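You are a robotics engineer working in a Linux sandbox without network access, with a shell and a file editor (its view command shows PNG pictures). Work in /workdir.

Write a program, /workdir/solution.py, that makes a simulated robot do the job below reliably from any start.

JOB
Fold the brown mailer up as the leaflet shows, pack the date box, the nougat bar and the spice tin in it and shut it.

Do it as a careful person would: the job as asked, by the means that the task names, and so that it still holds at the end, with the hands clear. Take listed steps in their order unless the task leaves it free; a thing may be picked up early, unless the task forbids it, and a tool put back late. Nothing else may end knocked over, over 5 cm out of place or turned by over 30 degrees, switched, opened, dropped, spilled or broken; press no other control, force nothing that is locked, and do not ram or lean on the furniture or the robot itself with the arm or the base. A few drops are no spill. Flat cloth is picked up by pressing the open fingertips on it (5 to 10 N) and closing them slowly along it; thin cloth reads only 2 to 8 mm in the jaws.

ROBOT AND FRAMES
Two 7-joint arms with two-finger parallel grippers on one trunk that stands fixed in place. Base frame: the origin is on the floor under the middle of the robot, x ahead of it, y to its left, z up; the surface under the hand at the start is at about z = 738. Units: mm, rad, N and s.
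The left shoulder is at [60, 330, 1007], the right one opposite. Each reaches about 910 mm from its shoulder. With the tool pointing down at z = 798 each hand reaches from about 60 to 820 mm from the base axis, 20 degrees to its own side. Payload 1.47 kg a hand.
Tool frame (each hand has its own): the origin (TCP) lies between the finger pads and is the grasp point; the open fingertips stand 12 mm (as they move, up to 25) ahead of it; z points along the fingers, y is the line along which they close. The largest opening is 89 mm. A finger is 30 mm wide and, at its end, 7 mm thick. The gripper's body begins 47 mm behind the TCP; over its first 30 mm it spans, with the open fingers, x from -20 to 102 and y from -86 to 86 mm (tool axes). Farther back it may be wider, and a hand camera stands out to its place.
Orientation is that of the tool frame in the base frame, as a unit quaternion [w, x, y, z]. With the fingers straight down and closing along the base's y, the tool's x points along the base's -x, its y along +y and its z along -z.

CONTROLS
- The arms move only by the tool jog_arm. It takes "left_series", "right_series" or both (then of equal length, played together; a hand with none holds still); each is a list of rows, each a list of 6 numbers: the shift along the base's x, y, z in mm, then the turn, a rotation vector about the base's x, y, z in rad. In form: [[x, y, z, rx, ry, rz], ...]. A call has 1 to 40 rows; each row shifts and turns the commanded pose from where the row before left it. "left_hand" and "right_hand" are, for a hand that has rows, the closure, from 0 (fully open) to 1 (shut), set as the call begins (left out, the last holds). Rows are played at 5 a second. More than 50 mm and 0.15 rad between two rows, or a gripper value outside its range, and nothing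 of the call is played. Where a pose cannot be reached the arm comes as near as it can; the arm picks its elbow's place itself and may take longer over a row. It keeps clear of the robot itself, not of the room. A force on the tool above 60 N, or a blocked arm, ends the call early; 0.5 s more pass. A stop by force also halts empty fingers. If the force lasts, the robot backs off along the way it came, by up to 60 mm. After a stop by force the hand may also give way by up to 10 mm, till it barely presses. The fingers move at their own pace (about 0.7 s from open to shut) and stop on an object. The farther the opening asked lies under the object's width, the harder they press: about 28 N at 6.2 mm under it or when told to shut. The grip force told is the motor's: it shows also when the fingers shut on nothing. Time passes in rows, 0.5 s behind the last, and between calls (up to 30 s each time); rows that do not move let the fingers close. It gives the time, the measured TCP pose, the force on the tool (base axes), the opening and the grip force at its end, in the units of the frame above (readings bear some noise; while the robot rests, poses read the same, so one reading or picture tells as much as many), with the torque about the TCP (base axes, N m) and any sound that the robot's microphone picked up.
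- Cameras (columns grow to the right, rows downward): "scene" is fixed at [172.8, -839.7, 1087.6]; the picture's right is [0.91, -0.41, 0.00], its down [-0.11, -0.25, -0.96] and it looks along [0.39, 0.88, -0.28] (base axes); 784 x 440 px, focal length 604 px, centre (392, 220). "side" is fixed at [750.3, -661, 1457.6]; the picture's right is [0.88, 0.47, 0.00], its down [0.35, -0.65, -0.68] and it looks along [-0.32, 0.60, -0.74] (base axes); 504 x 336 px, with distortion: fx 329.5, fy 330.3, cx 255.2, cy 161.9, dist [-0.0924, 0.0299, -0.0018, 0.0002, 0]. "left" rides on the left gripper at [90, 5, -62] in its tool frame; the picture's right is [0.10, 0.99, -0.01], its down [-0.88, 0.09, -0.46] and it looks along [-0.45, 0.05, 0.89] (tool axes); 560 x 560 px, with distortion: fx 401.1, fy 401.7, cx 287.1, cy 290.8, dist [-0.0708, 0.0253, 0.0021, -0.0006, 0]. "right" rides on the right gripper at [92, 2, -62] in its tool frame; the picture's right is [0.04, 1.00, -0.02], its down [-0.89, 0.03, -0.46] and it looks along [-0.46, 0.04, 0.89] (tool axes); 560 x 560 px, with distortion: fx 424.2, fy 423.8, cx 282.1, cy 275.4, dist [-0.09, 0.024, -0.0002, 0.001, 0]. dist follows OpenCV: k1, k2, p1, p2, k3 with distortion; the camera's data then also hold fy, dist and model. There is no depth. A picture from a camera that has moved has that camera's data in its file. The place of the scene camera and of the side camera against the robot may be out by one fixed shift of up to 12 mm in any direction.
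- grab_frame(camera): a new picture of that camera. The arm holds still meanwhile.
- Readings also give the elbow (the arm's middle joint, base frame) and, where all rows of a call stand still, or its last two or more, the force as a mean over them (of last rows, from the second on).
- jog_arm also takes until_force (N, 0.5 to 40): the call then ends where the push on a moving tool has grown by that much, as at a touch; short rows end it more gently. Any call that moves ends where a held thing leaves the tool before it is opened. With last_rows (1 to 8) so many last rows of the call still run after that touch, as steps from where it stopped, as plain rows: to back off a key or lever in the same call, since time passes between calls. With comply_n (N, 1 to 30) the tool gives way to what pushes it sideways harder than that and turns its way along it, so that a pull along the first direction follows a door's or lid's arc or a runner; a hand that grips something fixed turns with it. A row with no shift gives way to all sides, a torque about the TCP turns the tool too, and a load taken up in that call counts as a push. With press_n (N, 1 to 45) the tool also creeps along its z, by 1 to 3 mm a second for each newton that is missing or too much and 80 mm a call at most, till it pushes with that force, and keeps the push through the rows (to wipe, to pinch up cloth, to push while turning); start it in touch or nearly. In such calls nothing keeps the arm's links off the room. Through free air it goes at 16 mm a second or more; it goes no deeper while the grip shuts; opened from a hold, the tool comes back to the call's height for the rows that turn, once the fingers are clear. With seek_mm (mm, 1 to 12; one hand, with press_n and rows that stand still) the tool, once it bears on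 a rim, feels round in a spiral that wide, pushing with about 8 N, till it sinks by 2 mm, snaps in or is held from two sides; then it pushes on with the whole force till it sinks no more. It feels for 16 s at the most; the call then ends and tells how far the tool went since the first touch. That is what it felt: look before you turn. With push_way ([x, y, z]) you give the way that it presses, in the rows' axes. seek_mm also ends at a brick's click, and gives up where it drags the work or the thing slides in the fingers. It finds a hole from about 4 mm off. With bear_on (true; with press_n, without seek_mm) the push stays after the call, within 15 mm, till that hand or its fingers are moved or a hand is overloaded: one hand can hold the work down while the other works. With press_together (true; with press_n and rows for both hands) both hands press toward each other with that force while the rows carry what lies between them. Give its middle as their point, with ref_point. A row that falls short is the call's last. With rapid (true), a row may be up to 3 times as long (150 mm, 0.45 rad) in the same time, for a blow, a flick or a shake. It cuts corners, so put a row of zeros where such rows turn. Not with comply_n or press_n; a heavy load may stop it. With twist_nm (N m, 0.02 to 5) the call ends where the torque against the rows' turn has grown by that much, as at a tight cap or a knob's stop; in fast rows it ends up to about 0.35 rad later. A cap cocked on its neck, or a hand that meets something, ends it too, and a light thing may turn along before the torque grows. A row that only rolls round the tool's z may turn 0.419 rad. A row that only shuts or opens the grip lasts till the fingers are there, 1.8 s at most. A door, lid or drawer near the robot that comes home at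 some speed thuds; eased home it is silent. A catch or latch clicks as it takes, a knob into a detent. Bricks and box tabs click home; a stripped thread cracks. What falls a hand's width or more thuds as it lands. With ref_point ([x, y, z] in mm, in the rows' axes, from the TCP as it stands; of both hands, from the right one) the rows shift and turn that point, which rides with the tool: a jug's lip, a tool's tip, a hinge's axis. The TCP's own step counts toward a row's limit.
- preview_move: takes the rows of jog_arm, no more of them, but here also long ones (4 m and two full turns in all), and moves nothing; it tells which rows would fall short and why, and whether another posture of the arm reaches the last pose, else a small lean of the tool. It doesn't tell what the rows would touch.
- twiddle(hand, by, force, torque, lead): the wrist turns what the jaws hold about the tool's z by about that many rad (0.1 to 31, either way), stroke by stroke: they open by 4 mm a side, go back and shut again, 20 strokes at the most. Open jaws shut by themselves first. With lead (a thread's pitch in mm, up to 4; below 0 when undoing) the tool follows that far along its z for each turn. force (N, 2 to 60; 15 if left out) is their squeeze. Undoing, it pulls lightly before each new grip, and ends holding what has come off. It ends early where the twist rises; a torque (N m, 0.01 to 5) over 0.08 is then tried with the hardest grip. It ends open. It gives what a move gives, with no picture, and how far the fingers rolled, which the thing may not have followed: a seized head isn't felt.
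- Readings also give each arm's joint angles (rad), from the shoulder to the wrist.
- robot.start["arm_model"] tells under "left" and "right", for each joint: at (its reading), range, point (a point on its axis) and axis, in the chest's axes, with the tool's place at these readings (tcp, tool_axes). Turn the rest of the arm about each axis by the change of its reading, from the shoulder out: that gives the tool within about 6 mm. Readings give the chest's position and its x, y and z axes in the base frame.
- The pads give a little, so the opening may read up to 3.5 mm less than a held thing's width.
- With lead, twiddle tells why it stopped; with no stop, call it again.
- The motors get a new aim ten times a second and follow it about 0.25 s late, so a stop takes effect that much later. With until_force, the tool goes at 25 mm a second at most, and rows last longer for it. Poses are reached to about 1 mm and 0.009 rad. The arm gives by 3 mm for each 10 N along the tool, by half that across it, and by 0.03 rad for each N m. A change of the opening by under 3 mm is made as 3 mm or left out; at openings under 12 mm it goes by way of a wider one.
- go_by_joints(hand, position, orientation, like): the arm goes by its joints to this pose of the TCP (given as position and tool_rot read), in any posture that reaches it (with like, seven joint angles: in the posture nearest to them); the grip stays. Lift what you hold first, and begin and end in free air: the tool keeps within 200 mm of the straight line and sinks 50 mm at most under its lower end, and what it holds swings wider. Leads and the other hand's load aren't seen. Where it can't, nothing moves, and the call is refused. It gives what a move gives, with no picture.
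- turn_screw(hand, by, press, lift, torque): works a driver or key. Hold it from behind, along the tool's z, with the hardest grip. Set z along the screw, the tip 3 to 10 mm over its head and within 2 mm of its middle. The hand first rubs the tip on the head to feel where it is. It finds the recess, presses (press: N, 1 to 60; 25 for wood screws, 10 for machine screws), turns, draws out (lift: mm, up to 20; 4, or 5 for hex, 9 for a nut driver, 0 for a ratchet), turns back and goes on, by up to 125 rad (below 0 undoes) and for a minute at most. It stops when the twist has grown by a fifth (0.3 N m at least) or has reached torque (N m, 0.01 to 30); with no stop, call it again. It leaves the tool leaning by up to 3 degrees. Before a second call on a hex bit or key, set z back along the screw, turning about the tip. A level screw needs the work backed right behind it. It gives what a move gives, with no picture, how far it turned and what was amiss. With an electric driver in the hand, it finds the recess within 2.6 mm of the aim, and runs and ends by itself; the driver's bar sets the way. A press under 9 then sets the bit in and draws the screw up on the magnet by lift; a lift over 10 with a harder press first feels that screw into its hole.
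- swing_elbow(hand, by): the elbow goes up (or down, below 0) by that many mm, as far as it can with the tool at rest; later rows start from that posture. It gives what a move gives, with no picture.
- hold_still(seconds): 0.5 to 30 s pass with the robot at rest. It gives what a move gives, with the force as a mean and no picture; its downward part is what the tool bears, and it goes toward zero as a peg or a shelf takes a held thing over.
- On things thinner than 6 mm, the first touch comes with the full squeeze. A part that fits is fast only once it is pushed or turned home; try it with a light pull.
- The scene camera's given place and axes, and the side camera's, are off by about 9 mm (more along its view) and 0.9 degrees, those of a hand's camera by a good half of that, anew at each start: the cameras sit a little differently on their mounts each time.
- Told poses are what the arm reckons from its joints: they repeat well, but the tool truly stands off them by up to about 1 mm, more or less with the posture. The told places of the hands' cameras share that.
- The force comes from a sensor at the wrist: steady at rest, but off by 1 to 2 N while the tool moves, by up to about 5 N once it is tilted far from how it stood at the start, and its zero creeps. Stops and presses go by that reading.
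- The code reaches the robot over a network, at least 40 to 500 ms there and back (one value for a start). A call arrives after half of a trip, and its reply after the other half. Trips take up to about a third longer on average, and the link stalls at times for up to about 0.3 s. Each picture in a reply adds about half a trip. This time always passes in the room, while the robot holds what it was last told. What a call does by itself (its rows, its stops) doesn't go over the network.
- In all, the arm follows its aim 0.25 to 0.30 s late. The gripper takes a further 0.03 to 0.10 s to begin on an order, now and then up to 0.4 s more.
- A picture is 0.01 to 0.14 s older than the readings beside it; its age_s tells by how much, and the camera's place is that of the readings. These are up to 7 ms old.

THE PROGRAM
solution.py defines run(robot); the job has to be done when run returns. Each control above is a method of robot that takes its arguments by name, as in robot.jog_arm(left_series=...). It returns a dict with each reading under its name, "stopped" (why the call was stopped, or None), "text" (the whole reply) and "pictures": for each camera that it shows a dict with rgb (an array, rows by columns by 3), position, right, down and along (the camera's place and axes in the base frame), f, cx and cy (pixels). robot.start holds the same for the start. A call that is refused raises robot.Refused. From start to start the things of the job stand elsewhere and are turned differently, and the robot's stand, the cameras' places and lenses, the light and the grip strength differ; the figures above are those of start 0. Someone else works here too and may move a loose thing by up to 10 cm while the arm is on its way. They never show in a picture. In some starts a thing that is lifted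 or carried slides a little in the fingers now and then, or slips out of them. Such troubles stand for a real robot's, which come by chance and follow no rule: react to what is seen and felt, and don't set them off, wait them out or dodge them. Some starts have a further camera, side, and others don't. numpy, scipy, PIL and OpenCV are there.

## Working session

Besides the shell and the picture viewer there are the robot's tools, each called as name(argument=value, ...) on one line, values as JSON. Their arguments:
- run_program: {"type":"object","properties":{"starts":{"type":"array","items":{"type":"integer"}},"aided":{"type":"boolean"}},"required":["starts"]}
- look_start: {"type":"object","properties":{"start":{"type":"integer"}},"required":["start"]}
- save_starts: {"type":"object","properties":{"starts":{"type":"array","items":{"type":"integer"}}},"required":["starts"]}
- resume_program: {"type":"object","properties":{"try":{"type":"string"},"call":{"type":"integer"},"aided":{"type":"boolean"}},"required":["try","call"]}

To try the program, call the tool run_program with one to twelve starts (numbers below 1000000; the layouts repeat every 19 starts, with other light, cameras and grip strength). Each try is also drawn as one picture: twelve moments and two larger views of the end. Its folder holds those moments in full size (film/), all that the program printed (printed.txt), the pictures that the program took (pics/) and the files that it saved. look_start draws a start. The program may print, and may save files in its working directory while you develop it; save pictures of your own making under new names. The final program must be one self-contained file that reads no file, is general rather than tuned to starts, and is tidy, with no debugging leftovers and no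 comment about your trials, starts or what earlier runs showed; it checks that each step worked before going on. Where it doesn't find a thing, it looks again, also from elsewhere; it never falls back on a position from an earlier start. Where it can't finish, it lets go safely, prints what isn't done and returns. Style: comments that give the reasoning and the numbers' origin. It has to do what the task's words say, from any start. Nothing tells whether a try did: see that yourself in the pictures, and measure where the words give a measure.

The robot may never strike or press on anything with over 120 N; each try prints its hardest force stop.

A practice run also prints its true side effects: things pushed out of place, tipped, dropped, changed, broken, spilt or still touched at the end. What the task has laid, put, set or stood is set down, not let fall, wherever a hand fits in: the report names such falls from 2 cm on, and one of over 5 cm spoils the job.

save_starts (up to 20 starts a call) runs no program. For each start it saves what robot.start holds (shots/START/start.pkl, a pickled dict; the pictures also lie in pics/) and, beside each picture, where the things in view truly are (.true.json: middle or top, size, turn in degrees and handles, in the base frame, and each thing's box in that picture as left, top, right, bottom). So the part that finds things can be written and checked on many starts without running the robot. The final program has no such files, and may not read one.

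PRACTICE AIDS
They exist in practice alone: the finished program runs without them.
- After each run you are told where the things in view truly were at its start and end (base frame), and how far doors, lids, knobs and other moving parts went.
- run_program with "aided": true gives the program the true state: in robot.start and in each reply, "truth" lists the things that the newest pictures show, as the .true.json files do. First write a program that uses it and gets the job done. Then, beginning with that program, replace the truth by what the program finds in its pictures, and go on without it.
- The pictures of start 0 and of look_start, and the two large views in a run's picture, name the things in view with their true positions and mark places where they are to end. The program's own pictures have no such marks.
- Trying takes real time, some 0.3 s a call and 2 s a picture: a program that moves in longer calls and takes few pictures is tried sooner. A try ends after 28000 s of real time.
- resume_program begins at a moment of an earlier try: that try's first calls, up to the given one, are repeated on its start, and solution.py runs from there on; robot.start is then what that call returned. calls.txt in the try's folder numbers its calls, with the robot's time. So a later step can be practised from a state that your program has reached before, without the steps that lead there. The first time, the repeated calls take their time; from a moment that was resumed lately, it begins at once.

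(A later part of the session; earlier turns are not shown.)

```bash
cd /workdir && cat src/a_model.py src/b_vision.py
```

```text
"""Fold the brown mailer, pack the date box, the nougat bar and the spice tin, and shut it.

The flat blank is slid to a spot between the arms, lid toward the robot, so that each hand has
one side of it. From then on one hand holds the mailer while the other folds, in the leaflet's
order: front and back wall, ears, outer side walls, inner side walls, the lid's flaps. Then the
goods go in and the lid is shut. Card springs back, so a flap that has to stand by itself is bent
well past its place and held there for some seconds.

Mailer frame: the origin is under the middle of the bottom, x runs along the long side, y toward
the lid and z up. Lengths are in mm, angles in degrees, forces in N.
"""
from collections import namedtuple
from contextlib import contextmanager, suppress
from copy import deepcopy
from functools import partial
from itertools import product

import cv2
import numpy as np
from scipy.ndimage import binary_closing, distance_transform_edt, map_coordinates, uniform_filter1d
from scipy.optimize import least_squares
from scipy.spatial.transform import Rotation

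HANDS = ("left", "right")
SIDE = {"left": 1, "right": -1}
OTHER = {"left": "right", "right": "left"}


class Setback(Exception):
    """A step did not work; it can be tried again after a new look."""


def rotation(vector):
    return Rotation.from_rotvec(vector, degrees=True).as_matrix()


def cos_sin(angle):
    return np.cos(np.radians(angle)), np.sin(np.radians(angle))


def nearest(angle, to, period=360):
    """The angle, shifted by whole periods to lie as near as it can to another."""
    return to + (angle - to + period / 2) % period - period / 2


def rectangle(x0, x1, y0, y1):
    return [(x0, y0), (x1, y0), (x1, y1), (x0, y1)]


# ---------------------------------------------------------------------------------------------
# The mailer

# Measures of the die cut. The creases lie in the middle of the card's thickness.
CARD = 3.0
WALL_Y = 56.5        # creases of the front and the back wall
WALL = 59.0          # height of the front wall
EAR_X = 87.3         # creases of the ears, and the middle of a finished side wall
SIDE_X = 90.7        # creases of the outer side walls
WING_X = 79.5        # creases of the lid's wings
HINGE_Z = 59.4       # height of the lid's crease when the back wall stands
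LID = 110.0          # from the lid's crease to that of the tuck flap
RIM = 61.0           # height of the finished box
PIVOT = np.array([0.0, 49.0, 0.0])   # middle of the smallest circle (235 mm) round the blank

Panel = namedtuple("Panel", "parent hinge axis outline")


def die_cut():
    """The blank's panels, parents first. Left and right are those of the hand on that side."""
    tuck = [(75, 224.3), (75, 254.5), (72, 265.5), (64, 273.5), (53, 276.5)]
    ear = [(87.5, 59.5), (136, 59.7), (140, 64), (140, 97.5), (115, 111.5), (87.5, 113.3)]
    wing = [(79.5, 117.5), (87, 119), (95, 123), (104, 130), (115, 143), (128.5, 164),
            (128.5, 200.5), (79.5, 217.5)]
    panels = {
        "bottom": (None, (0, 0), (0, 0), rectangle(-SIDE_X, SIDE_X, -WALL_Y, WALL_Y)),
        "front": ("bottom", (0, -WALL_Y), (-1, 0), rectangle(-EAR_X, EAR_X, -115.5, -WALL_Y)),
        "back": ("bottom", (0, WALL_Y), (1, 0), rectangle(-EAR_X, EAR_X, WALL_Y, 114.4)),
        "lid": ("back", (0, 114.4), (1, 0), rectangle(-WING_X, WING_X, 114.4, 224.3)),
        "tuck": ("lid", (0, 224.3), (1, 0), tuck + [(-x, y) for x, y in tuck[::-1]]),
    }
    for hand, sign in SIDE.items():
        for name, parent, x, outline in (
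                ("front ear", "front", EAR_X, [(x, -y) for x, y in ear]),
                ("back ear", "back", EAR_X, ear),
                ("wing", "lid", WING_X, wing),
                ("outer", "bottom", SIDE_X, rectangle(SIDE_X, 148.8, -58.5, 58.5)),
                ("top", f"{hand} outer", 148.8, rectangle(148.8, 155.6, -54.5, 54.5)),
                ("inner", f"{hand} top", 155.6,
                 [(155.6, -54.5), (212.5, -51), (212.5, 51), (155.6, 54.5)])):
            panels[f"{hand} {name}"] = (parent, (sign * x, 0), (0, -sign),
                                        np.multiply(outline, (sign, 1)))
    return {name: Panel(parent, np.r_[hinge, 0.0], np.r_[axis, 0.0], np.array(outline, float))
            for name, (parent, hinge, axis, outline) in panels.items()}


PANELS = die_cut()
NAMES = list(PANELS)


def edge_samples(spacing=6.0):
    """Points along all edges of the flat panels: panel number, point, way along, way outward."""
    samples = []
    for number, panel in enumerate(PANELS.values()):
        corners = np.c_[panel.outline, np.zeros(len(panel.outline))]
        for a, b in zip(corners, np.roll(corners, -1, 0)):
            length = np.linalg.norm(b - a)
            along = (b - a) / length
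            outward = np.cross(along, (0, 0, 1))
            outward *= np.sign(outward @ (a - corners.mean(0)))
            count = max(1, round(length / spacing))
            samples += [(number, a + (b - a) * (k + 0.5) / count, along, outward)
                        for k in range(count)]
    return [np.array(column) for column in zip(*samples)]


EDGES = edge_samples()
Silhouette = namedtuple("Silhouette", "panel flat points outward")


class Mailer:
    """Where the mailer is believed to be, and how far each of its creases is folded."""

    def __init__(self, origin, yaw):
        self.origin = np.array(origin, float)
        self.yaw = yaw
        self.folds = dict.fromkeys(PANELS, 0.0)

    def to_base(self, points):
        return np.asarray(points) @ rotation((0, 0, self.yaw)).T + self.origin

    def from_base(self, points):
        return (np.asarray(points) - self.origin) @ rotation((0, 0, self.yaw))

    def frames(self):
        """For each panel, the turn and the shift that take it from the flat blank to its place."""
        frames = {None: (rotation((0, 0, self.yaw)), self.origin + (0, 0, CARD / 2))}
        creases = rotation([panel.axis * self.folds[name] for name, panel in PANELS.items()])
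        for (name, panel), crease in zip(PANELS.items(), creases):
            turn, shift = frames[panel.parent]
            frames[name] = (turn @ crease, shift + turn @ (panel.hinge - crease @ panel.hinge))
        return [np.array(column) for column in zip(*(frames[name] for name in PANELS))]

    def silhouette(self, eye):
        """The edge points that a camera at eye sees against the background."""
        panel, flat, along, outward = EDGES
        turns, shifts = self.frames()
        turn = turns[panel]
        points = np.einsum("nij,nj->ni", turn, flat) + shifts[panel]
        across = np.cross(np.einsum("nij,nj->ni", turn, along), points - eye)
        across /= np.linalg.norm(across, axis=1, keepdims=True)
        across *= np.where(np.einsum("nij,nj,ni->n", turn, outward, across) < 0, -1, 1)[:, None]
        # Of the card's two faces, the one that sticks out farther makes the silhouette.
        face = np.sign(np.sum(turn[:, :, 2] * across, axis=1, keepdims=True)) * CARD / 2
        points += face * turn[:, :, 2]
        free = np.ones(len(points), bool)
        for gap in (1.0, 4.0, 7.0):
            rays = points + gap * across - eye
            for other, other_turn, shift in zip(PANELS.values(), turns, shifts):
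                start, way = (eye - shift) @ other_turn, rays @ other_turn
                hit = start[:2] - way[:, :2] * start[2] / (way[:, 2:] + 1e-9)
                sides = np.roll(other.outline, -1, 0) - other.outline
                offset = hit[:, None] - other.outline
                left_of = sides[:, 0] * offset[..., 1] > sides[:, 1] * offset[..., 0]
                free &= left_of.any(1) & ~left_of.all(1)
        return Silhouette(panel[free], (flat + face * (0, 0, 1))[free], points[free], across[free])


# ---------------------------------------------------------------------------------------------
# Seeing

# Length and width of each of the goods as it lies flat; they differ by some percent.
GOODS = {"date box": (115, 46), "nougat bar": (95, 32), "spice tin": (52, 52)}
GOODS_HEIGHT = 18.0
# How much of a good must show its colour: green, pink, and the orange rim of the tin's pale lid.
COLOUR_SHARE = {"date box": 0.1, "nougat bar": 0.3, "spice tin": 0.03}

Good = namedtuple("Good", "centre yaw length width")


class Picture:
    """A hand camera's picture. mount is that camera's shift and turn against its told place."""

    def __init__(self, data, mount):
        self.position = np.array(data["position"], float)
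        self.axes = np.array([data["right"], data["down"], data["along"]], float)
        self.focal = np.array([data["f"], data.get("fy", data["f"])], float)
        self.centre = np.array([data["cx"], data["cy"]], float) - 0.5
        self.dist = np.array(data.get("dist", np.zeros(5)), float)
        self.mount = mount
        # Ratios of the colour channels hardly change in shadow. The warmth of the blue table
        # is about -0.4, that of brown card +0.4.
        smooth = cv2.GaussianBlur(np.asarray(data["rgb"], np.float32), (0, 0), 0.7)
        red, green, blue = np.log(smooth + 6).transpose(2, 0, 1)
        self.warmth = red - blue
        bluest = self.warmth <= np.percentile(self.warmth, 20)
        self.blue = self.warmth < min(0.42 * np.median(self.warmth[bluest]), -0.1)
        self.coloured = {"date box": np.minimum(green - red, green - blue) > 0.12,
                         "nougat bar": (red - green > 0.1) & (blue - green > -0.09),
                         "spice tin": (red - green > 0.25) & (red - blue > 0.45)}
        # Shadow and gloss make the table's colour paler but keep its hue. What has another hue,
        # or is both pale and bright, as a glossy carton is, lies on the table or beyond it.
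        tint = (red - green) + 1j * (blue - green)
        tint /= np.median(tint.real[bluest]) + 1j * np.median(tint.imag[bluest]) + 1e-6
        bright = green > np.median(green[bluest]) + 0.35
        self.foreign = (tint.real < np.where(bright, 0.3, 0.1)) | (np.abs(tint.imag) > 0.45)

    @property
    def eye(self):
        return self.position + self.mount[:3] @ self.axes

    def project(self, points):
        local = (points - self.eye) @ (rotation(self.mount[3:]) @ self.axes).T
        depth = np.maximum(local[..., 2], 1.0)
        x, y = local[..., 0] / depth, local[..., 1] / depth
        k1, k2, p1, p2, k3 = self.dist
        r = x * x + y * y
        gain = 1 + r * (k1 + r * (k2 + r * k3))
        gain = np.where(r < 1.5, gain, 10.0)   # the lens model holds only within the view
        bent = np.stack([x * gain + 2 * p1 * x * y + p2 * (r + 2 * x * x),
                         y * gain + p1 * (r + 2 * y * y) + 2 * p2 * x * y], -1)
        return bent * self.focal + self.centre

    def sample(self, image, points):
        """The image's values where these points show; NaN outside the picture."""
        pixels = self.project(points)
        return map_coordinates(np.asarray(image, np.float32), [pixels[..., 1], pixels[..., 0]],
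                               order=1, cval=np.nan)

    def onto(self, pixels, z):
        """Where the rays of these pixels meet the level z."""
        bent = (np.reshape(pixels, (-1, 1, 2)) - self.centre) / self.focal
        straight = cv2.undistortPoints(bent, np.eye(3), self.dist)[:, 0]
        rays = np.c_[straight, np.ones(len(straight))] @ rotation(self.mount[3:]) @ self.axes
        eye = self.eye
        return eye[:2] + rays[:, :2] * (z - eye[2]) / np.minimum(rays[:, 2:], -0.05)


def contrast(picture, points, outward):
    """For each edge point, how much it has card inside and table outside, from -1 to 1."""
    inside, outside = (np.clip(picture.sample(picture.warmth, points + way * outward), -0.2, 0.3)
                       for way in (-1, 1))
    return np.nan_to_num(inside - outside) / 0.5


def search_mailer(mailer, pictures, reach, swing):
    """Try places within reach (x, y) and turns within swing, coarse to fine; keep the best."""
    for step, turn_step in ((20, 10), (6, 3)):
        shifts = np.array([(x, y, 0) for x in np.arange(-reach[0], reach[0] + 1, step)
                           for y in np.arange(-reach[1], reach[1] + 1, step)])
        turns = np.arange(-swing, swing + 1, turn_step)
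        scores = np.zeros((len(turns), len(shifts)))
        for picture in pictures:
            edge = mailer.silhouette(picture.eye)
            some = slice(None, None, max(1, len(edge.points) // 70))
            for row, turn in zip(scores, rotation(np.outer(turns, (0, 0, 1)))):
                points = (edge.points[some] - mailer.origin) @ turn.T + mailer.origin
                row += contrast(picture, points + shifts[:, None],
                                0.8 * step * edge.outward[some] @ turn.T).sum(1)
        best_turn, best_shift = np.unravel_index(scores.argmax(), scores.shape)
        mailer.origin += shifts[best_shift]
        mailer.yaw = nearest(mailer.yaw + turns[best_turn], 90)
        reach, swing = (24, 24), 12


def find_edges(picture, edge, reach):
    """How far outward (mm) of each silhouette point the card ends; NaN where no end shows."""
    offsets = np.arange(-reach - 4, reach + 4.1, 0.5)
    profile = picture.sample(picture.warmth,
                             edge.points[:, None] + offsets[:, None] * edge.outward[:, None])
    seen = ~np.isnan(profile).any(1)
    profile = np.clip(np.nan_to_num(profile), -0.6, 0.5)
    level = uniform_filter1d(profile, 5, axis=1)
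    at = (level[:, 5:-11] - level[:, 11:-5]).argmax(1) + 8
    rows = np.arange(len(at))
    card, ground = level[rows, at - 6], level[rows, at + 6]
    # The share of card colour in a window across the edge gives its place within the window.
    window = profile[rows[:, None], at[:, None] + np.arange(-4, 5)]
    share = (window - ground[:, None]) / np.maximum(card - ground, 0.01)[:, None]
    found = offsets[at] + 0.5 * (np.clip(share, 0, 1).sum(1) - 4.5)
    return np.where(seen & (card > 0.1) & (ground < 0.08) & (card - ground > 0.3), found, np.nan)


def fit_mailer(mailer, pictures, creases=(), mounts=(), tolerance=1.5):
    """Fit the mailer's place to the card's edges, and with it the named creases or the cameras'
    mounts. Gives the share of the silhouette that was found within tolerance."""
    def apply(values):
        mailer.origin[:2], mailer.yaw = values[:2], values[2]
        rest = list(values[3:])
        for name in creases:
            mailer.folds[name] = rest.pop(0)
        for mount, part in zip(mounts, np.reshape(rest, (-1, 6))):
            mount[:] = part

    def misfit(values):
        apply(values)
        turns, shifts = mailer.frames()
        errors = []
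        for picture, panel, flat, target, normal in matches:
            points = np.einsum("nij,nj->ni", turns[panel], flat) + shifts[panel]
            errors.append(np.sum((picture.project(points) - target) * normal, axis=1))
        return np.concatenate(errors + [(values - prior) / spread])

    # A weak pull toward the present values steadies whatever the pictures don't show.
    prior = np.concatenate([mailer.origin[:2], [mailer.yaw],
                            [mailer.folds[name] for name in creases], *mounts])
    spread = np.array([100.0] * 3 + [30.0] * len(creases)
                      + [10, 10, 10, 1, 1, 1] * len(mounts))
    leeway = np.array([np.inf] * 3 + [6.0] * len(creases) + [np.inf] * 6 * len(mounts))
    values = prior
    for reach in (14, 7, 3):
        matches, in_view = [], 0
        for picture in pictures:
            edge = mailer.silhouette(picture.eye)
            in_view += np.isfinite(picture.sample(picture.warmth, edge.points)).sum()
            offset = find_edges(picture, edge, reach)
            ok = np.isfinite(offset)
            found = edge.points[ok] + offset[ok, None] * edge.outward[ok]
            target = picture.project(found)
            normal = picture.project(found + edge.outward[ok]) - target
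            normal /= np.sum(normal ** 2, axis=1, keepdims=True)   # errors come out in mm
            matches.append((picture, edge.panel[ok], edge.flat[ok], target, normal))
        values = least_squares(misfit, values, bounds=(prior - leeway, prior + leeway),
                               loss="cauchy", f_scale=reach / 4, x_scale="jac", max_nfev=20).x
        errors = misfit(values)[:-len(prior)]
    return np.sum(np.abs(errors) < tolerance) / max(in_view, 40)


def scan_crease(mailer, pictures, name):
    """Fold a crease to the angle at which the most edges show. Only the lid bends backward."""
    def score(angle):
        mailer.folds[name] = angle
        edges = [mailer.silhouette(picture.eye) for picture in pictures]
        return sum(contrast(picture, edge.points, 3 * edge.outward).sum()
                   for picture, edge in zip(pictures, edges)) - 0.01 * abs(angle - expected)

    expected = mailer.folds[name]
    mailer.folds[name] = max(np.arange(-60.0 if name == "lid" else 0.0, 101, 4), key=score)


def patches(picture, name):
    """Outlines of whatever stands out from the table and has some of that good's colour. A good
    that touches something else in the picture is told from it by its colour alone."""
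    coloured = picture.coloured[name]
    for mask in (picture.foreign, coloured):
        mask = cv2.medianBlur(mask.astype(np.uint8), 3)
        mask = cv2.morphologyEx(mask, cv2.MORPH_CLOSE, np.ones((3, 3), np.uint8))
        for contour in cv2.findContours(mask, cv2.RETR_LIST, cv2.CHAIN_APPROX_SIMPLE)[0]:
            hull = cv2.convexHull(contour)
            if cv2.contourArea(contour) > 300 and 1 < hull.min() and hull.max() < len(mask) - 2:
                if coloured[cv2.fillConvexPoly(0 * mask, hull, 1) > 0].mean() > COLOUR_SHARE[name]:
                    yield hull


def find_good(name, pictures, floor):
    """The patch that has that good's size best, if it lies on the table at the level floor."""
    best, best_error = None, 1.0
    for picture in pictures:
        for hull in patches(picture, name):
            # The patch shows the top and some sides. What it covers both at the level of the
            # top and at that of the foot is the footprint.
            foot, top = (picture.onto(hull, z).astype(np.float32)
                         for z in (floor + 1, floor + GOODS_HEIGHT))
            area, footprint = cv2.intersectConvexConvex(foot, top)
            if area < 500:
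                continue
            centre, (length, width), yaw = cv2.minAreaRect(footprint)
            if length < width:
                length, width, yaw = width, length, yaw + 90
            slant = np.linalg.norm(centre - picture.eye[:2]) / (picture.eye[2] - floor)
            error = (abs(length / GOODS[name][0] - 1) / 0.35 + abs(width / GOODS[name][1] - 1) / 0.6
                     + 0.2 * slant)
            round_it = np.c_[centre + (length / 2 + 12) * np.c_[cos_sin(np.arange(0, 360, 10))],
                             np.full(36, floor)]
            on_table = np.mean(picture.sample(picture.foreign, round_it) < 0.5) > 0.3
            if error < best_error and on_table:
                best, best_error = Good(np.array(centre), yaw, length, width), error
    return best
```

```bash
cd /workdir && cat src/c_hands.py src/d_bench.py
```

```text
# ---------------------------------------------------------------------------------------------
# Moving

SHOULDER = {"left": np.array([60.0, 330, 1007]), "right": np.array([60.0, -330, 1007])}
FULL = 88.7          # the largest opening
HALF_FINGER = 15.0   # half a finger's width
PAD = 6.5            # a fingertip's thickness; from 8 mm behind the tip on it is twice that


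def tip_reach(opening):
    """How far the fingertips stand ahead of the TCP. The fingers swing on 55 mm links, which
    gives 12 mm when they are open and 24.4 mm when they are shut."""
    return np.sqrt(55.0 ** 2 - (opening / 2 - 9) ** 2) - 29.9


def pose(x, y, z, turn=0.0, lean=(0.0, 0.0), opening=0.0, point=(0.0, 0.0, 0.0)):
    """A hand's pose as nine numbers that can be blended.

    x, y, z is where a point of the fingers is; point gives that point in the tool's axes, from
    the middle between the fingertips at this opening. The fingers point down with the camera
    toward the bearing turn; then the wrist is leaned toward +x and +y by lean."""
    return np.array([x, y, z, turn, *lean, point[0], point[1], point[2] + tip_reach(opening)])


def tool_frame(p):
    axes = rotation((-p[5], p[4], 0)) @ rotation((0, 0, p[3])) @ np.diag([1.0, -1, -1])
    return p[:3] - axes @ p[6:], axes


def turn_and_lean(axes, near):
    """The reverse of tool_frame; of the turns that are 360 apart, the one nearest to near."""
    up = -axes[:, 2]
    level = np.hypot(up[0], up[1])
    lean = np.degrees(np.arctan2(level, up[2])) * up[:2] / max(level, 1e-9)
    camera = rotation((lean[1], -lean[0], 0)) @ axes[:, 0]
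    return nearest(np.degrees(np.arctan2(camera[1], camera[0])), near), lean


def raised(p, by):
    return p + by * np.eye(9)[2]


def bearing(hand, place):
    """From the shoulder to a place. With the camera turned this way the wrist is mid-range."""
    return np.degrees(np.arctan2(place[1] - SHOULDER[hand][1], place[0] - SHOULDER[hand][0]))


def stretch(hand, p):
    """From the shoulder to the wrist joint, which the arm model has 247 mm behind the TCP and
    76 mm beside the tool's axis. The straight arm spans 644 mm."""
    tcp, axes = tool_frame(p)
    x, y, z = (SHOULDER[hand] - tcp) @ axes
    return np.hypot(np.hypot(x, y) - 76, z + 247)


class Hands:
    """Both arms, moved along paths of poses in the base frame."""

    def __init__(self, robot):
        self.robot = robot
        self.reading = robot.start
        self.clicks = dict.fromkeys(HANDS, 0)   # heard while that hand moved
        # jog_arm takes steps from the commanded pose, so that pose is tracked here.
        self.aim = {hand: pose(0, 0, 0) for hand in HANDS}
        for hand in HANDS:
            self.resync(hand)

    def force(self, hand):
        return np.array(self.reading[f"{hand}_wrist_force"], float)

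    def opening(self, hand):
        return self.reading[f"{hand}_gripper_width"]

    def squeeze(self, hand):
        return self.reading[f"{hand}_finger_force"]

    def measured(self, hand):
        """The measured pose, for the same point of the fingers as the last aim."""
        w, x, y, z = self.reading[f"{hand}_tool_rot"]
        axes = Rotation.from_quat([x, y, z, w]).as_matrix()
        tcp = np.array(self.reading[f"{hand}_position"], float)
        # The last joint tells how far the wrist is wound, which the orientation alone doesn't.
        wound = SIDE[hand] * np.degrees(self.reading[f"{hand}_joint angles"][6])
        turn, lean = turn_and_lean(axes, bearing(hand, tcp) + wound)
        point = self.aim[hand][6:]
        return np.r_[tcp + axes @ point, turn, lean, point]

    def resync(self, hand):
        self.aim[hand] = self.measured(hand)

    def go_by_joints(self, hand, p, like):
        tcp, axes = tool_frame(p)
        x, y, z, w = Rotation.from_matrix(axes).as_quat().tolist()
        self.reading = self.robot.go_by_joints(hand=hand, position=tcp.tolist(),
                                               orientation=[w, x, y, z], like=like)
        self.resync(hand)

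    def move(self, paths, openings=None, speed=150, **options):
        """Take each hand through its poses, at speed (mm/s) at most. True if a touch ended it."""
        track = {hand: [self.aim[hand]] for hand in paths}
        for goals in zip(*(np.atleast_2d(path) for path in paths.values())):
            # Rows are played at 5 a second and may turn by 8.6 degrees.
            legs = [(poses[-1], goal) for poses, goal in zip(track.values(), goals)]
            rows = max(max(np.linalg.norm(tool_frame(b)[0] - tool_frame(a)[0]) / (speed / 5),
                           (abs(b[3] - a[3]) + np.linalg.norm(b[4:6] - a[4:6])) / 8.2, 1)
                       for a, b in legs)
            for poses, (a, b) in zip(track.values(), legs):
                poses += list(np.linspace(a, b, int(np.ceil(rows)) + 1)[1:])
        for hand, opening in (openings or {}).items():
            options[f"{hand}_hand"] = float(np.clip(1 - opening / FULL, 0, 1))
        ahead = {hand: poses[1:] for hand, poses in track.items()}
        stops = 0
        while any(ahead.values()):
            part = {hand: poses[:40] for hand, poses in ahead.items()}
            stopped = self.play(part, options)
            done = 40
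            if stopped and "held thing left" in stopped and stops < 8:
                # This stop also comes when card slides off a finger that only pushed it, so the
                # path goes on; whoever carries something checks the opening.
                stops += 1
                done = int(np.argmin(sum(np.abs(np.array(poses) - self.aim[hand])[:, :6].sum(1)
                                         for hand, poses in part.items())))
            elif stopped and "as was asked" in stopped:
                return True
            elif stopped:
                raise Setback(stopped)
            ahead = {hand: poses[done:] for hand, poses in ahead.items()}
        return False

    def play(self, part, options):
        """One call of jog_arm, a row for each pose. Gives why it ended early, or None."""
        series = {}
        for hand, poses in part.items():
            frames = [tool_frame(p) for p in [self.aim[hand]] + poses]
            series[f"{hand}_series"] = [
                np.r_[tcp - last_tcp, Rotation.from_matrix(axes @ last_axes.T).as_rotvec()].tolist()
                for (last_tcp, last_axes), (tcp, axes) in zip(frames, frames[1:])]
        self.reading = self.robot.jog_arm(**series, **options)
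        stopped = self.reading["stopped"]
        if "out of reach" in self.reading["text"]:
            stopped = "a pose is out of reach"
        for hand, poses in part.items():
            self.clicks[hand] += self.reading["text"].count("click")
            self.aim[hand] = poses[-1]
            if stopped:
                self.resync(hand)
        return stopped

    def grip(self, hand, opening):
        self.move({hand: [self.aim[hand]] * 2}, {hand: opening})
        return self.opening(hand)

    def bear_down(self, hand, force):
        """Press down, and keep pressing until this hand is moved again. For each mm that the arm
        yields upward it also yields 0.55 mm away from its shoulder, which would drag the work
        along; so the press is slanted toward the shoulder by as much."""
        way = -np.r_[np.multiply(0.55, cos_sin(bearing(hand, self.aim[hand]))), 1]
        way /= np.linalg.norm(way)
        self.move({hand: [self.aim[hand]] * 5}, press_n=float(-force * way[2]),
                  push_way=way.tolist(), bear_on=True)

    def lift(self, hand, by, way=(0, 0, 1)):
        """A press has shifted the commanded pose, so that is read anew in free air."""
        self.move({hand: [self.aim[hand] + by * np.r_[way, np.zeros(6)]] * 2})
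        self.resync(hand)

    def wait(self, seconds):
        self.reading = self.robot.hold_still(seconds=seconds)



# ---------------------------------------------------------------------------------------------
# The work place

# Both hands reach all round the mailer when its bottom lies here with the lid toward the robot.
SPOT = np.array([510.0, 0.0, 0.0])
SPOT_YAW = 90.0

# Places and turns, in the mailer's frame, from which a hand looks at it.
ABOVE = (40, 0, 245, 0)
BESIDE = (150, 0, 245, 90)
AFAR = (210, 0, 245, 90)


class Bench:
    """What is known of the mailer and the goods, and moves in the mailer's frame."""

    def __init__(self, robot):
        self.robot = robot
        self.hands = Hands(robot)
        self.mailer = Mailer(SPOT + (0, 0, 738), SPOT_YAW)   # only the middle of the first search
        self.mounts = {hand: np.zeros(6) for hand in HANDS}
        self.goods = dict.fromkeys(GOODS)   # those still to be packed, and where they were seen
        self.packed = {}                    # y in the mailer's frame of those that are in it
        self.overview = []
        self.tries = 0                      # how often the present step has failed

    @property
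    def table(self):
        return self.mailer.origin[2]

    def at(self, hand, x, y, z, turn=0.0, lean=(0.0, 0.0), opening=0.0, point=(0.0, 0.0, 0.0)):
        """A pose in the mailer's frame, mirrored for the right hand, so that +x is always that
        hand's own side. At turn 0 its camera is toward the front, at 90 outward."""
        side, yaw = SIDE[hand], self.mailer.yaw
        return pose(*self.mailer.to_base((side * x, y, z)), yaw - 90 + side * turn,
                    (rotation((0, 0, yaw)) @ (side * lean[0], lean[1], 0))[:2], opening,
                    (point[0], side * point[1], point[2]))

    def where(self, hand):
        """The measured place of the fingers, mirrored like the poses of at."""
        return self.mailer.from_base(self.hands.measured(hand)[:3]) * (SIDE[hand], 1, 1)

    def go(self, hand, path, opening=None, **options):
        openings = None if opening is None else {hand: opening}
        return self.hands.move({hand: path}, openings, **options)

    def resting(self, hand):
        middle = np.clip(self.mailer.origin[1], -100, 100)
        return pose(SPOT[0] + 30, middle + SIDE[hand] * 230, self.table + 150)

    def rest(self, *hands):
        self.hands.move({hand: self.resting(hand) for hand in hands}, speed=200)

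    def picture(self, hand):
        return Picture(self.robot.grab_frame(camera=hand)["pictures"][hand], self.mounts[hand])

    def view(self, poses):
        """Pictures from these poses. Two still rows let the lagging arms come to rest."""
        self.hands.move({hand: [p] * 3 for hand, p in poses.items()}, dict.fromkeys(poses, FULL),
                        speed=220)
        return [self.picture(hand) for hand in poses]

    def look(self, hand, crease=None, view=BESIDE):
        """Find the mailer anew, if need be from further places. Gives that crease's angle."""
        creases = [crease, PANELS[crease].parent] if crease else []
        for shift in ((0, 0, 0, 0), (10, -40, 40, 0), (40, 30, 70, 0)):
            pictures = self.view({hand: self.at(hand, *np.add(view, shift))})
            guesses = [deepcopy(self.mailer) for _ in range(2)]
            search_mailer(guesses[1], pictures, (120, 120), 40)   # in case it was moved
            shares = []
            for guess in guesses:
                if crease:
                    fit_mailer(guess, pictures)
                    scan_crease(guess, pictures, crease)
                shares.append(fit_mailer(guess, pictures, creases))
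            best = int(shares[1] > shares[0] + 0.1)
            if shares[best] > 0.3:
                self.mailer = guesses[best]
                return self.mailer.folds.get(crease)
        raise Setback("the mailer doesn't show as it should")

    def survey(self, blank=False):
        """Find the goods, and if asked the flat blank, from high above. Whatever doesn't show
        from the first places is looked for from further ones."""
        self.overview = []
        for places in (((520, 450), (520, 170)), ((350, 380), (640, 330))):
            for x, y in places:
                self.overview += self.view({hand: pose(x, side * y, self.table + 390, side * 90)
                                            for hand, side in SIDE.items()})
            missing = []
            if blank:
                self.mailer = Mailer(SPOT + (0, 0, self.table), SPOT_YAW)
                search_mailer(self.mailer, self.overview, (200, 340), 180)
                if fit_mailer(self.mailer, self.overview, tolerance=8) < 0.3:
                    missing.append("mailer")
            self.goods = {name: find_good(name, self.overview, self.table) for name in self.goods}
            missing += [name for name, good in self.goods.items() if good is None]
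            if not missing:
                return
        raise Setback(f"not found: {', '.join(missing)}")

    def bare(self, places):
        """Whether the bare table showed at these places in the last survey."""
        points = np.insert(places, 2, self.table, axis=-1)
        return np.any([picture.sample(picture.blue, points) > 0.5 for picture in self.overview], 0)

    def free(self, hand):
        """Open a hand and draw it off: upward, or backward if it lies nearly level."""
        self.hands.resync(hand)
        back = -tool_frame(self.hands.aim[hand])[1][:, 2]
        self.go(hand, [raised(self.hands.aim[hand], 7)] * 2, self.hands.opening(hand) + 18)
        self.hands.lift(hand, 90, back if back[2] < 0.75 else (0, 0, 1))

    def let_go(self):
        """Free the hands that are down at the work, and take both aside."""
        paths = {}
        for hand, side in SIDE.items():
            rest = self.resting(hand)
            _, y, z = self.hands.measured(hand)[:3] - rest[:3]
            if z < (80 if side * y < -30 else -10):
                with suppress(Setback):
                    self.free(hand)
            p = self.hands.aim[hand]
            paths[hand] = [np.r_[p[0], rest[1], max(p[2], rest[2]), p[3:]], rest]
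        with suppress(Setback):
            self.hands.move(paths, speed=200)
```

```bash
cd /workdir && cat src/e_goods.py
```

```text
# ---------------------------------------------------------------------------------------------
# Handling the goods

GRIP_Z = 8.0     # fingertips above a good's foot: any deeper and they don't fit into the box
CARRY_Z = 95.0   # a good that is carried at this height clears the box's rim by 26 mm
REACH = 625.0    # the largest stretch that is asked of an arm


def outline(good, margin=0.0):
    """Points all round a good's footprint."""
    x, y = np.clip(np.multiply(cos_sin(np.arange(0, 360, 22.5)), np.sqrt(2)), -1, 1)
    local = np.c_[x * (good.length / 2 + margin), y * (good.width / 2 + margin)]
    return good.centre + local @ rotation((0, 0, good.yaw))[:2, :2].T


def choose_grip(bench, name):
    """The hand and the pose that take a good across its width. The hand leans along the good
    only as far as its reach demands, and keeps its camera over bare table where it can."""
    good = bench.goods[name]
    ways = np.arange(0, 360, 30) if name == "spice tin" else good.yaw + np.array([0, 180])
    options = []
    for way in ways:
        along = np.array(cos_sin(way))
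        crowded = 1 - bench.bare(good.centre + np.outer(range(70, 150, 10), along)).mean()
        # Beyond 20 degrees toward the camera, the camera would touch the table.
        for hand, lean in product(HANDS, range(-45, 21, 5)):
            middle = bearing(hand, good.centre)
            turn = nearest(way, middle)
            grip = pose(*good.centre, bench.table + GRIP_Z + abs(lean) / 8, turn, lean * along,
                        good.width)
            if (abs(turn - middle) <= 150 and SIDE[hand] * good.centre[1] > -100
                    and max(stretch(hand, grip), stretch(hand, raised(grip, 110))) <= REACH):
                options.append((3 * abs(lean) + 12 * crowded + abs(turn - middle) / 40
                                + stretch(hand, grip) / 50, hand, grip))
    if not options:
        raise Setback(f"the {name} is out of reach")
    return min(options, key=lambda option: option[0])[1:]


def holds(bench, hand):
    """The jaws are never told to shut fully on a good, so any force means that it is there."""
    return bench.hands.squeeze(hand) > 0.35


def close_gently(bench, hand, name):
    """A carton can crack when the jaws are asked for a millimetre less than its width, so they
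    creep up on it and stop some 0.4 mm past the first touch. They make no step under 3 mm, and
    therefore open again before each one."""
    opening = max(bench.goods[name].width, GOODS[name][1]) + 2.5
    least, touches = opening - 12, 0
    while touches < 4 + bench.tries or bench.hands.squeeze(hand) < 0.9:
        opening -= 0.08 if touches else 0.2
        if opening < least:
            raise Setback(f"the {name} isn't between the fingers")
        bench.hands.grip(hand, opening + 3.2)
        bench.hands.grip(hand, opening)
        touches = touches + 1 if holds(bench, hand) else max(touches - 1, 0)


def take_hold(bench, name):
    """Grip a good. Gives the hand."""
    hand = None
    for _ in range(4):
        if hand:
            bench.go(hand, raised(bench.hands.aim[hand], 60))
        hand, grip = choose_grip(bench, name)
        # Someone may move it while the arm is on its way, so the last look is from just above.
        for height in (110, 40):
            before = bench.goods[name]
            good = find_good(name, bench.view({hand: raised(grip, height)}), bench.table)
            if good is None:
                bench.survey()
                hand = None
                break
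            bench.goods[name] = good
            shift = good.centre - before.centre
            turn = 0 if name == "spice tin" else nearest(good.yaw - before.yaw, 0, 180)
            if np.linalg.norm(shift) > 25 or abs(turn) > 12:
                break
            grip = grip + np.r_[shift, 0, turn, np.zeros(5)]
        else:
            break
    else:
        raise Setback(f"the {name} isn't where it was seen")
    if bench.go(hand, grip, good.width + 26, until_force=4) and bench.where(hand)[2] > 15:
        raise Setback(f"a finger met something above the {name}")
    if name == "spice tin":
        bench.hands.grip(hand, good.width - 6)
    else:
        close_gently(bench, hand, name)
    return hand


def carry(bench, hand, path, speed):
    bench.go(hand, path, speed=speed)
    if not holds(bench, hand):
        raise Setback("the good slipped out of the fingers")


def put_down(bench, hand, place, highest):
    """Lower the held good to the pose place until it bears, and let it go if that is no more
    than highest above place."""
    bench.go(hand, raised(place, -2), until_force=4)
    if bench.hands.measured(hand)[2] > place[2] + highest:
        raise Setback("the good met something on its way down")
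    bench.hands.grip(hand, bench.hands.opening(hand) + 9)


@contextmanager
def picked_up(bench, name):
    """Gives the hand that holds a good 30 mm above the table. After a setback, whatever may
    still be in that hand is set down where it came from."""
    hand = take_hold(bench, name)
    grip = bench.hands.aim[hand]
    try:
        carry(bench, hand, raised(grip, 30), 40)
        yield hand
    except Setback:
        here = bench.hands.aim[hand]
        if np.linalg.norm((here - grip)[:2]) > 10:
            bench.go(hand, [raised(p, bench.table + CARRY_Z - p[2]) for p in (here, grip)])
        put_down(bench, hand, grip, CARRY_Z)
        raise


# ---------------------------------------------------------------------------------------------
# Laying the work out

CELL = 5.0   # the table is mapped in cells this wide
CORNER = np.array([150.0, -750.0])
CELLS = CORNER + CELL * np.stack(np.meshgrid(np.arange(170), np.arange(300)), -1)
# Where the hands come low beside the mailer while they fold it at the spot.
ELBOW_ROOM = [(350, 215), (510, 285), (670, 215), (670, -215), (510, -285), (350, -215)]
# Inner corners of the blank's outline: between the ears and the side flaps, and behind the wings.
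NOOKS = np.array(rectangle(-140, 140, -58.5, 58.5) + [(WING_X, 217.5), (-WING_X, 217.5)])


def covered(polygons):
    """A map of the cells within these polygons."""
    cells = np.zeros(CELLS.shape[:2], np.uint8)
    for polygon in polygons:
        cv2.fillPoly(cells, [np.round((polygon - CORNER) / CELL).astype(np.int32)], 1)
    return cells > 0


def distance(cells, places):
    """How far each of the places is from the nearest marked cell."""
    index = np.moveaxis((places - CORNER) / CELL, -1, 0)[::-1]
    return map_coordinates(distance_transform_edt(~cells) * CELL, index, order=1)


def route(mailer):
    """The blank on its way to the spot. It is slid first and turned there, because there its
    circle is clear of the robot and of the leaflet."""
    start = mailer.to_base(PIVOT)
    end = Mailer(SPOT + (0, 0, start[2]), SPOT_YAW).to_base(PIVOT)
    stages = [(pivot, mailer.yaw)
              for pivot in np.linspace(start, end, int(np.linalg.norm(end - start) / 15) + 2)]
    stages += [(end, yaw)
               for yaw in np.linspace(mailer.yaw, SPOT_YAW, int(abs(SPOT_YAW - mailer.yaw) / 5) + 2)]
    return [Mailer(pivot - rotation((0, 0, yaw)) @ PIVOT, yaw) for pivot, yaw in stages]


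def swept(mailer):
    """The cells that the blank, or a finger in one of its nooks, passes on that way."""
    shapes = [panel.outline for panel in PANELS.values()]
    shapes += [nook + np.sign(nook) * np.array(rectangle(0, 44, 0, 44)) for nook in NOOKS]
    return covered(stage.to_base(np.insert(shape, 2, 0, axis=1))[:, :2]
                   for stage in route(mailer) for shape in shapes)


def free_place(bench, name, hand):
    """A place for a good on the bare table, out of the way and within that hand's easy reach."""
    good = bench.goods[name]
    table = binary_closing(bench.bare(CELLS) | covered([outline(good, 20)]), iterations=2)
    taken = (~table | swept(bench.mailer) | covered([ELBOW_ROOM])
             | covered(outline(other, 20) for other in bench.goods.values() if other is not good))
    places = CELLS[::2, ::2].reshape(-1, 2)
    radius = np.linalg.norm(places - SHOULDER[hand][:2], axis=1)
    places = places[(radius > 300) & (radius < 660) & (SIDE[hand] * places[:, 1] > 230)]
    options = []
    for yaw in (0, 45, 90, 135):
        rim = outline(good._replace(centre=0, yaw=yaw))
        room = distance(taken, places[:, None] + rim).min(1)
        worth = np.minimum(room, 30) - np.linalg.norm(places - good.centre, axis=1) / 50
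        options.append((worth.max(), room[worth.argmax()], yaw, *places[worth.argmax()]))
    _, room, yaw, *centre = max(options)
    if room < 10:
        raise Setback(f"there is no free place for the {name}")
    return good._replace(centre=np.array(centre), yaw=yaw)


def set_aside(bench, name):
    free_place(bench, name, choose_grip(bench, name)[0])   # pick nothing up without a place for it
    with picked_up(bench, name) as hand:
        good = free_place(bench, name, hand)
        lifted = bench.hands.aim[hand]
        middle = bearing(hand, good.centre)
        turn = nearest(good.yaw, np.clip(lifted[3], middle - 55, middle + 55), 180)
        lean = rotation((0, 0, turn - lifted[3]))[:2, :2] @ lifted[4:6]
        over = np.r_[good.centre, lifted[2], turn, lean, lifted[6:]]
        carry(bench, hand, over, 120)
        put_down(bench, hand, raised(over, -30), 12)
    bench.goods[name] = good
    bench.go(hand, raised(over, 90))


def aside(bench, hand):
    """A pose from which a hand sees the middle of the table without being in the other's way."""
    return pose(500, SIDE[hand] * 260, bench.table + 330, SIDE[hand] * 90)


def in_nook(mailer, nook, turn=0, gap=0.0, z=0.0):
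    """Shut fingertips in a nook of the blank, turned against it by some quarter turns."""
    half = np.roll([HALF_FINGER, PAD], turn // 90)
    return pose(*mailer.to_base(np.r_[nook + np.sign(nook) * (half + gap), z]), mailer.yaw + turn)


def next_stroke(mailer):
    """The two opposite nooks by which the hands take the blank farthest along its route, and
    that part of the route. The left hand stays left of the right one, so the arms never cross.
    The nooks behind the wings swing out over the table's edge, so they are the last resort."""
    whole, options = route(mailer), []
    for choice in (NOOKS[:4], NOOKS):
        for nooks in (pair for pair in product(choice, choice) if all(pair[0] * pair[1] < 0)):
            stages = []
            for stage in whole:
                left, right = (in_nook(stage, nook, gap=14) for nook in nooks)
                needed = max(stretch("left", left), stretch("right", right))
                if needed > REACH or left[1] - right[1] < 80:
                    break
                stages.append(stage)
            options.append((len(stages) - needed / 1000, dict(zip(HANDS, nooks)), stages))
        _, nooks, stages = max(options, key=lambda option: option[0])
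        if len(stages) > 2:
            return nooks, stages
    raise Setback("the blank is out of reach")


def quarter_turn(hand, nook, stages):
    """The turn of the fingers in a nook that keeps the wrist within its range, and the camera,
    which sticks out by 112 mm, farthest from the leaflet ahead and the robot behind."""
    def awkward(turn):
        poses = [in_nook(stage, nook, turn) for stage in stages]
        return (max(155, *(abs(p[3] - bearing(hand, p)) for p in poses)),
                max(150, *(abs(p[0] + 112 * cos_sin(p[3])[0] - 480) for p in poses)),
                abs(poses[0][3] - SIDE[hand] * 90))

    return min(range(-450, 271, 90), key=awkward)


def slide_blank(bench):
    """A fingertip in each of two opposite nooks cages the blank, so it follows the hands however
    well it slides on the table."""
    def fingers(hand, mailer, gap, z):
        return in_nook(mailer, nooks[hand], turns[hand], gap, z)

    nooks, stages = next_stroke(bench.mailer)
    turns = {hand: quarter_turn(hand, nooks[hand], stages) for hand in HANDS}
    pictures = bench.view({hand: fingers(hand, bench.mailer, 14, 130) for hand in HANDS})
    if fit_mailer(bench.mailer, pictures, tolerance=8) < 0.4:
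        return   # it was moved meanwhile, and the next survey tells where to
    bench.hands.move({hand: [fingers(hand, bench.mailer, 14, z) for z in (60, 30, 8)]
                      for hand in HANDS}, dict.fromkeys(HANDS, 0))
    # Where the nook lies beyond the table's edge, the finger meets nothing.
    level = dict.fromkeys(HANDS, 1.2)
    for hand in HANDS:
        if bench.go(hand, fingers(hand, bench.mailer, 14, -5), speed=15, until_force=3):
            level[hand] = bench.where(hand)[2] + 0.8
    if max(level.values()) < 8:
        bench.hands.move({hand: [fingers(hand, bench.mailer, gap, level[hand]) for gap in (14, 0)]
                          for hand in HANDS}, speed=30)
        bench.hands.move({hand: [fingers(hand, stage, 0, level[hand]) for stage in stages]
                          + [fingers(hand, stages[-1], gap, level[hand]) for gap in (0, 3, 6)]
                          for hand in HANDS}, speed=90)
    bench.hands.move({hand: raised(bench.hands.aim[hand], 100) for hand in HANDS})


def feel_height(bench):
    """Set the open fingers on the blank's middle, to learn how high the table is."""
    pivot = bench.mailer.to_base(PIVOT)
    hand = "left" if pivot[1] > 0 else "right"
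    on = pose(*pivot, SIDE[hand] * 90, opening=FULL)
    bench.hands.move({hand: raised(on, 150), OTHER[hand]: aside(bench, OTHER[hand])},
                     dict.fromkeys(HANDS, FULL), speed=220)
    bench.go(hand, raised(on, 35))
    if not bench.go(hand, raised(on, -25), until_force=4):
        raise Setback("the fingers didn't meet the blank")
    bench.mailer.origin[2] += bench.where(hand)[2] - CARD
    bench.hands.lift(hand, 120)


def calibrate(bench):
    """The cameras' told places are some 5 mm out, and the folds need about 2. The flat blank,
    seen from three sides and heights, is the target that shows how each camera really sits."""
    feel_height(bench)
    pictures = []
    middle = np.clip(bench.mailer.to_base(PIVOT)[1], -60, 60)
    for x, y, z, turn in ((450, 150, 300, -165), (570, 150, 260, -15), (490, 130, 190, 90)):
        pictures += bench.view({hand: pose(x, middle + side * y, bench.table + z, side * turn)
                                for hand, side in SIDE.items()})
    search_mailer(bench.mailer, pictures, (120, 120), 40)
    if fit_mailer(bench.mailer, pictures, mounts=list(bench.mounts.values())) < 0.4:
        raise Setback("the blank's edges don't show well enough")


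def find_things(bench):
    """Bring the arms into a known posture, find the things and measure the blank."""
    for hand in sorted(HANDS, key=lambda hand: SIDE[hand] * bench.hands.aim[hand][1]):
        # Elbow up and the wrist in the middle of its range.
        bench.hands.go_by_joints(hand, pose(520, SIDE[hand] * 330, bench.table + 340),
                                 [0, -0.05, 0, 1.75, 0, 1.45, 0])
    bench.survey(blank=True)
    calibrate(bench)


def lay_out(bench):
    """Set aside the goods that are in the way or hard to reach, and bring the blank to the spot."""
    for _ in range(8):
        bench.survey(blank=True)
        placed = (np.linalg.norm((bench.mailer.origin - SPOT)[:2]) < 14
                  and abs(bench.mailer.yaw - SPOT_YAW) < 7)
        needed = swept(bench.mailer) | covered([ELBOW_ROOM] * int(placed))
        in_the_way = [name for name, good in bench.goods.items()
                      if distance(needed, outline(good)).min() < (1 if placed else 12)
                      or placed and choose_grip(bench, name)[1][4:6].any()]
        for name in in_the_way:
            bench.hands.move({hand: aside(bench, hand) for hand in HANDS}, speed=220)
            set_aside(bench, name)
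        if not in_the_way:
            if placed:
                return
            slide_blank(bench)
    raise Setback("the blank doesn't come to lie free at the spot")
```

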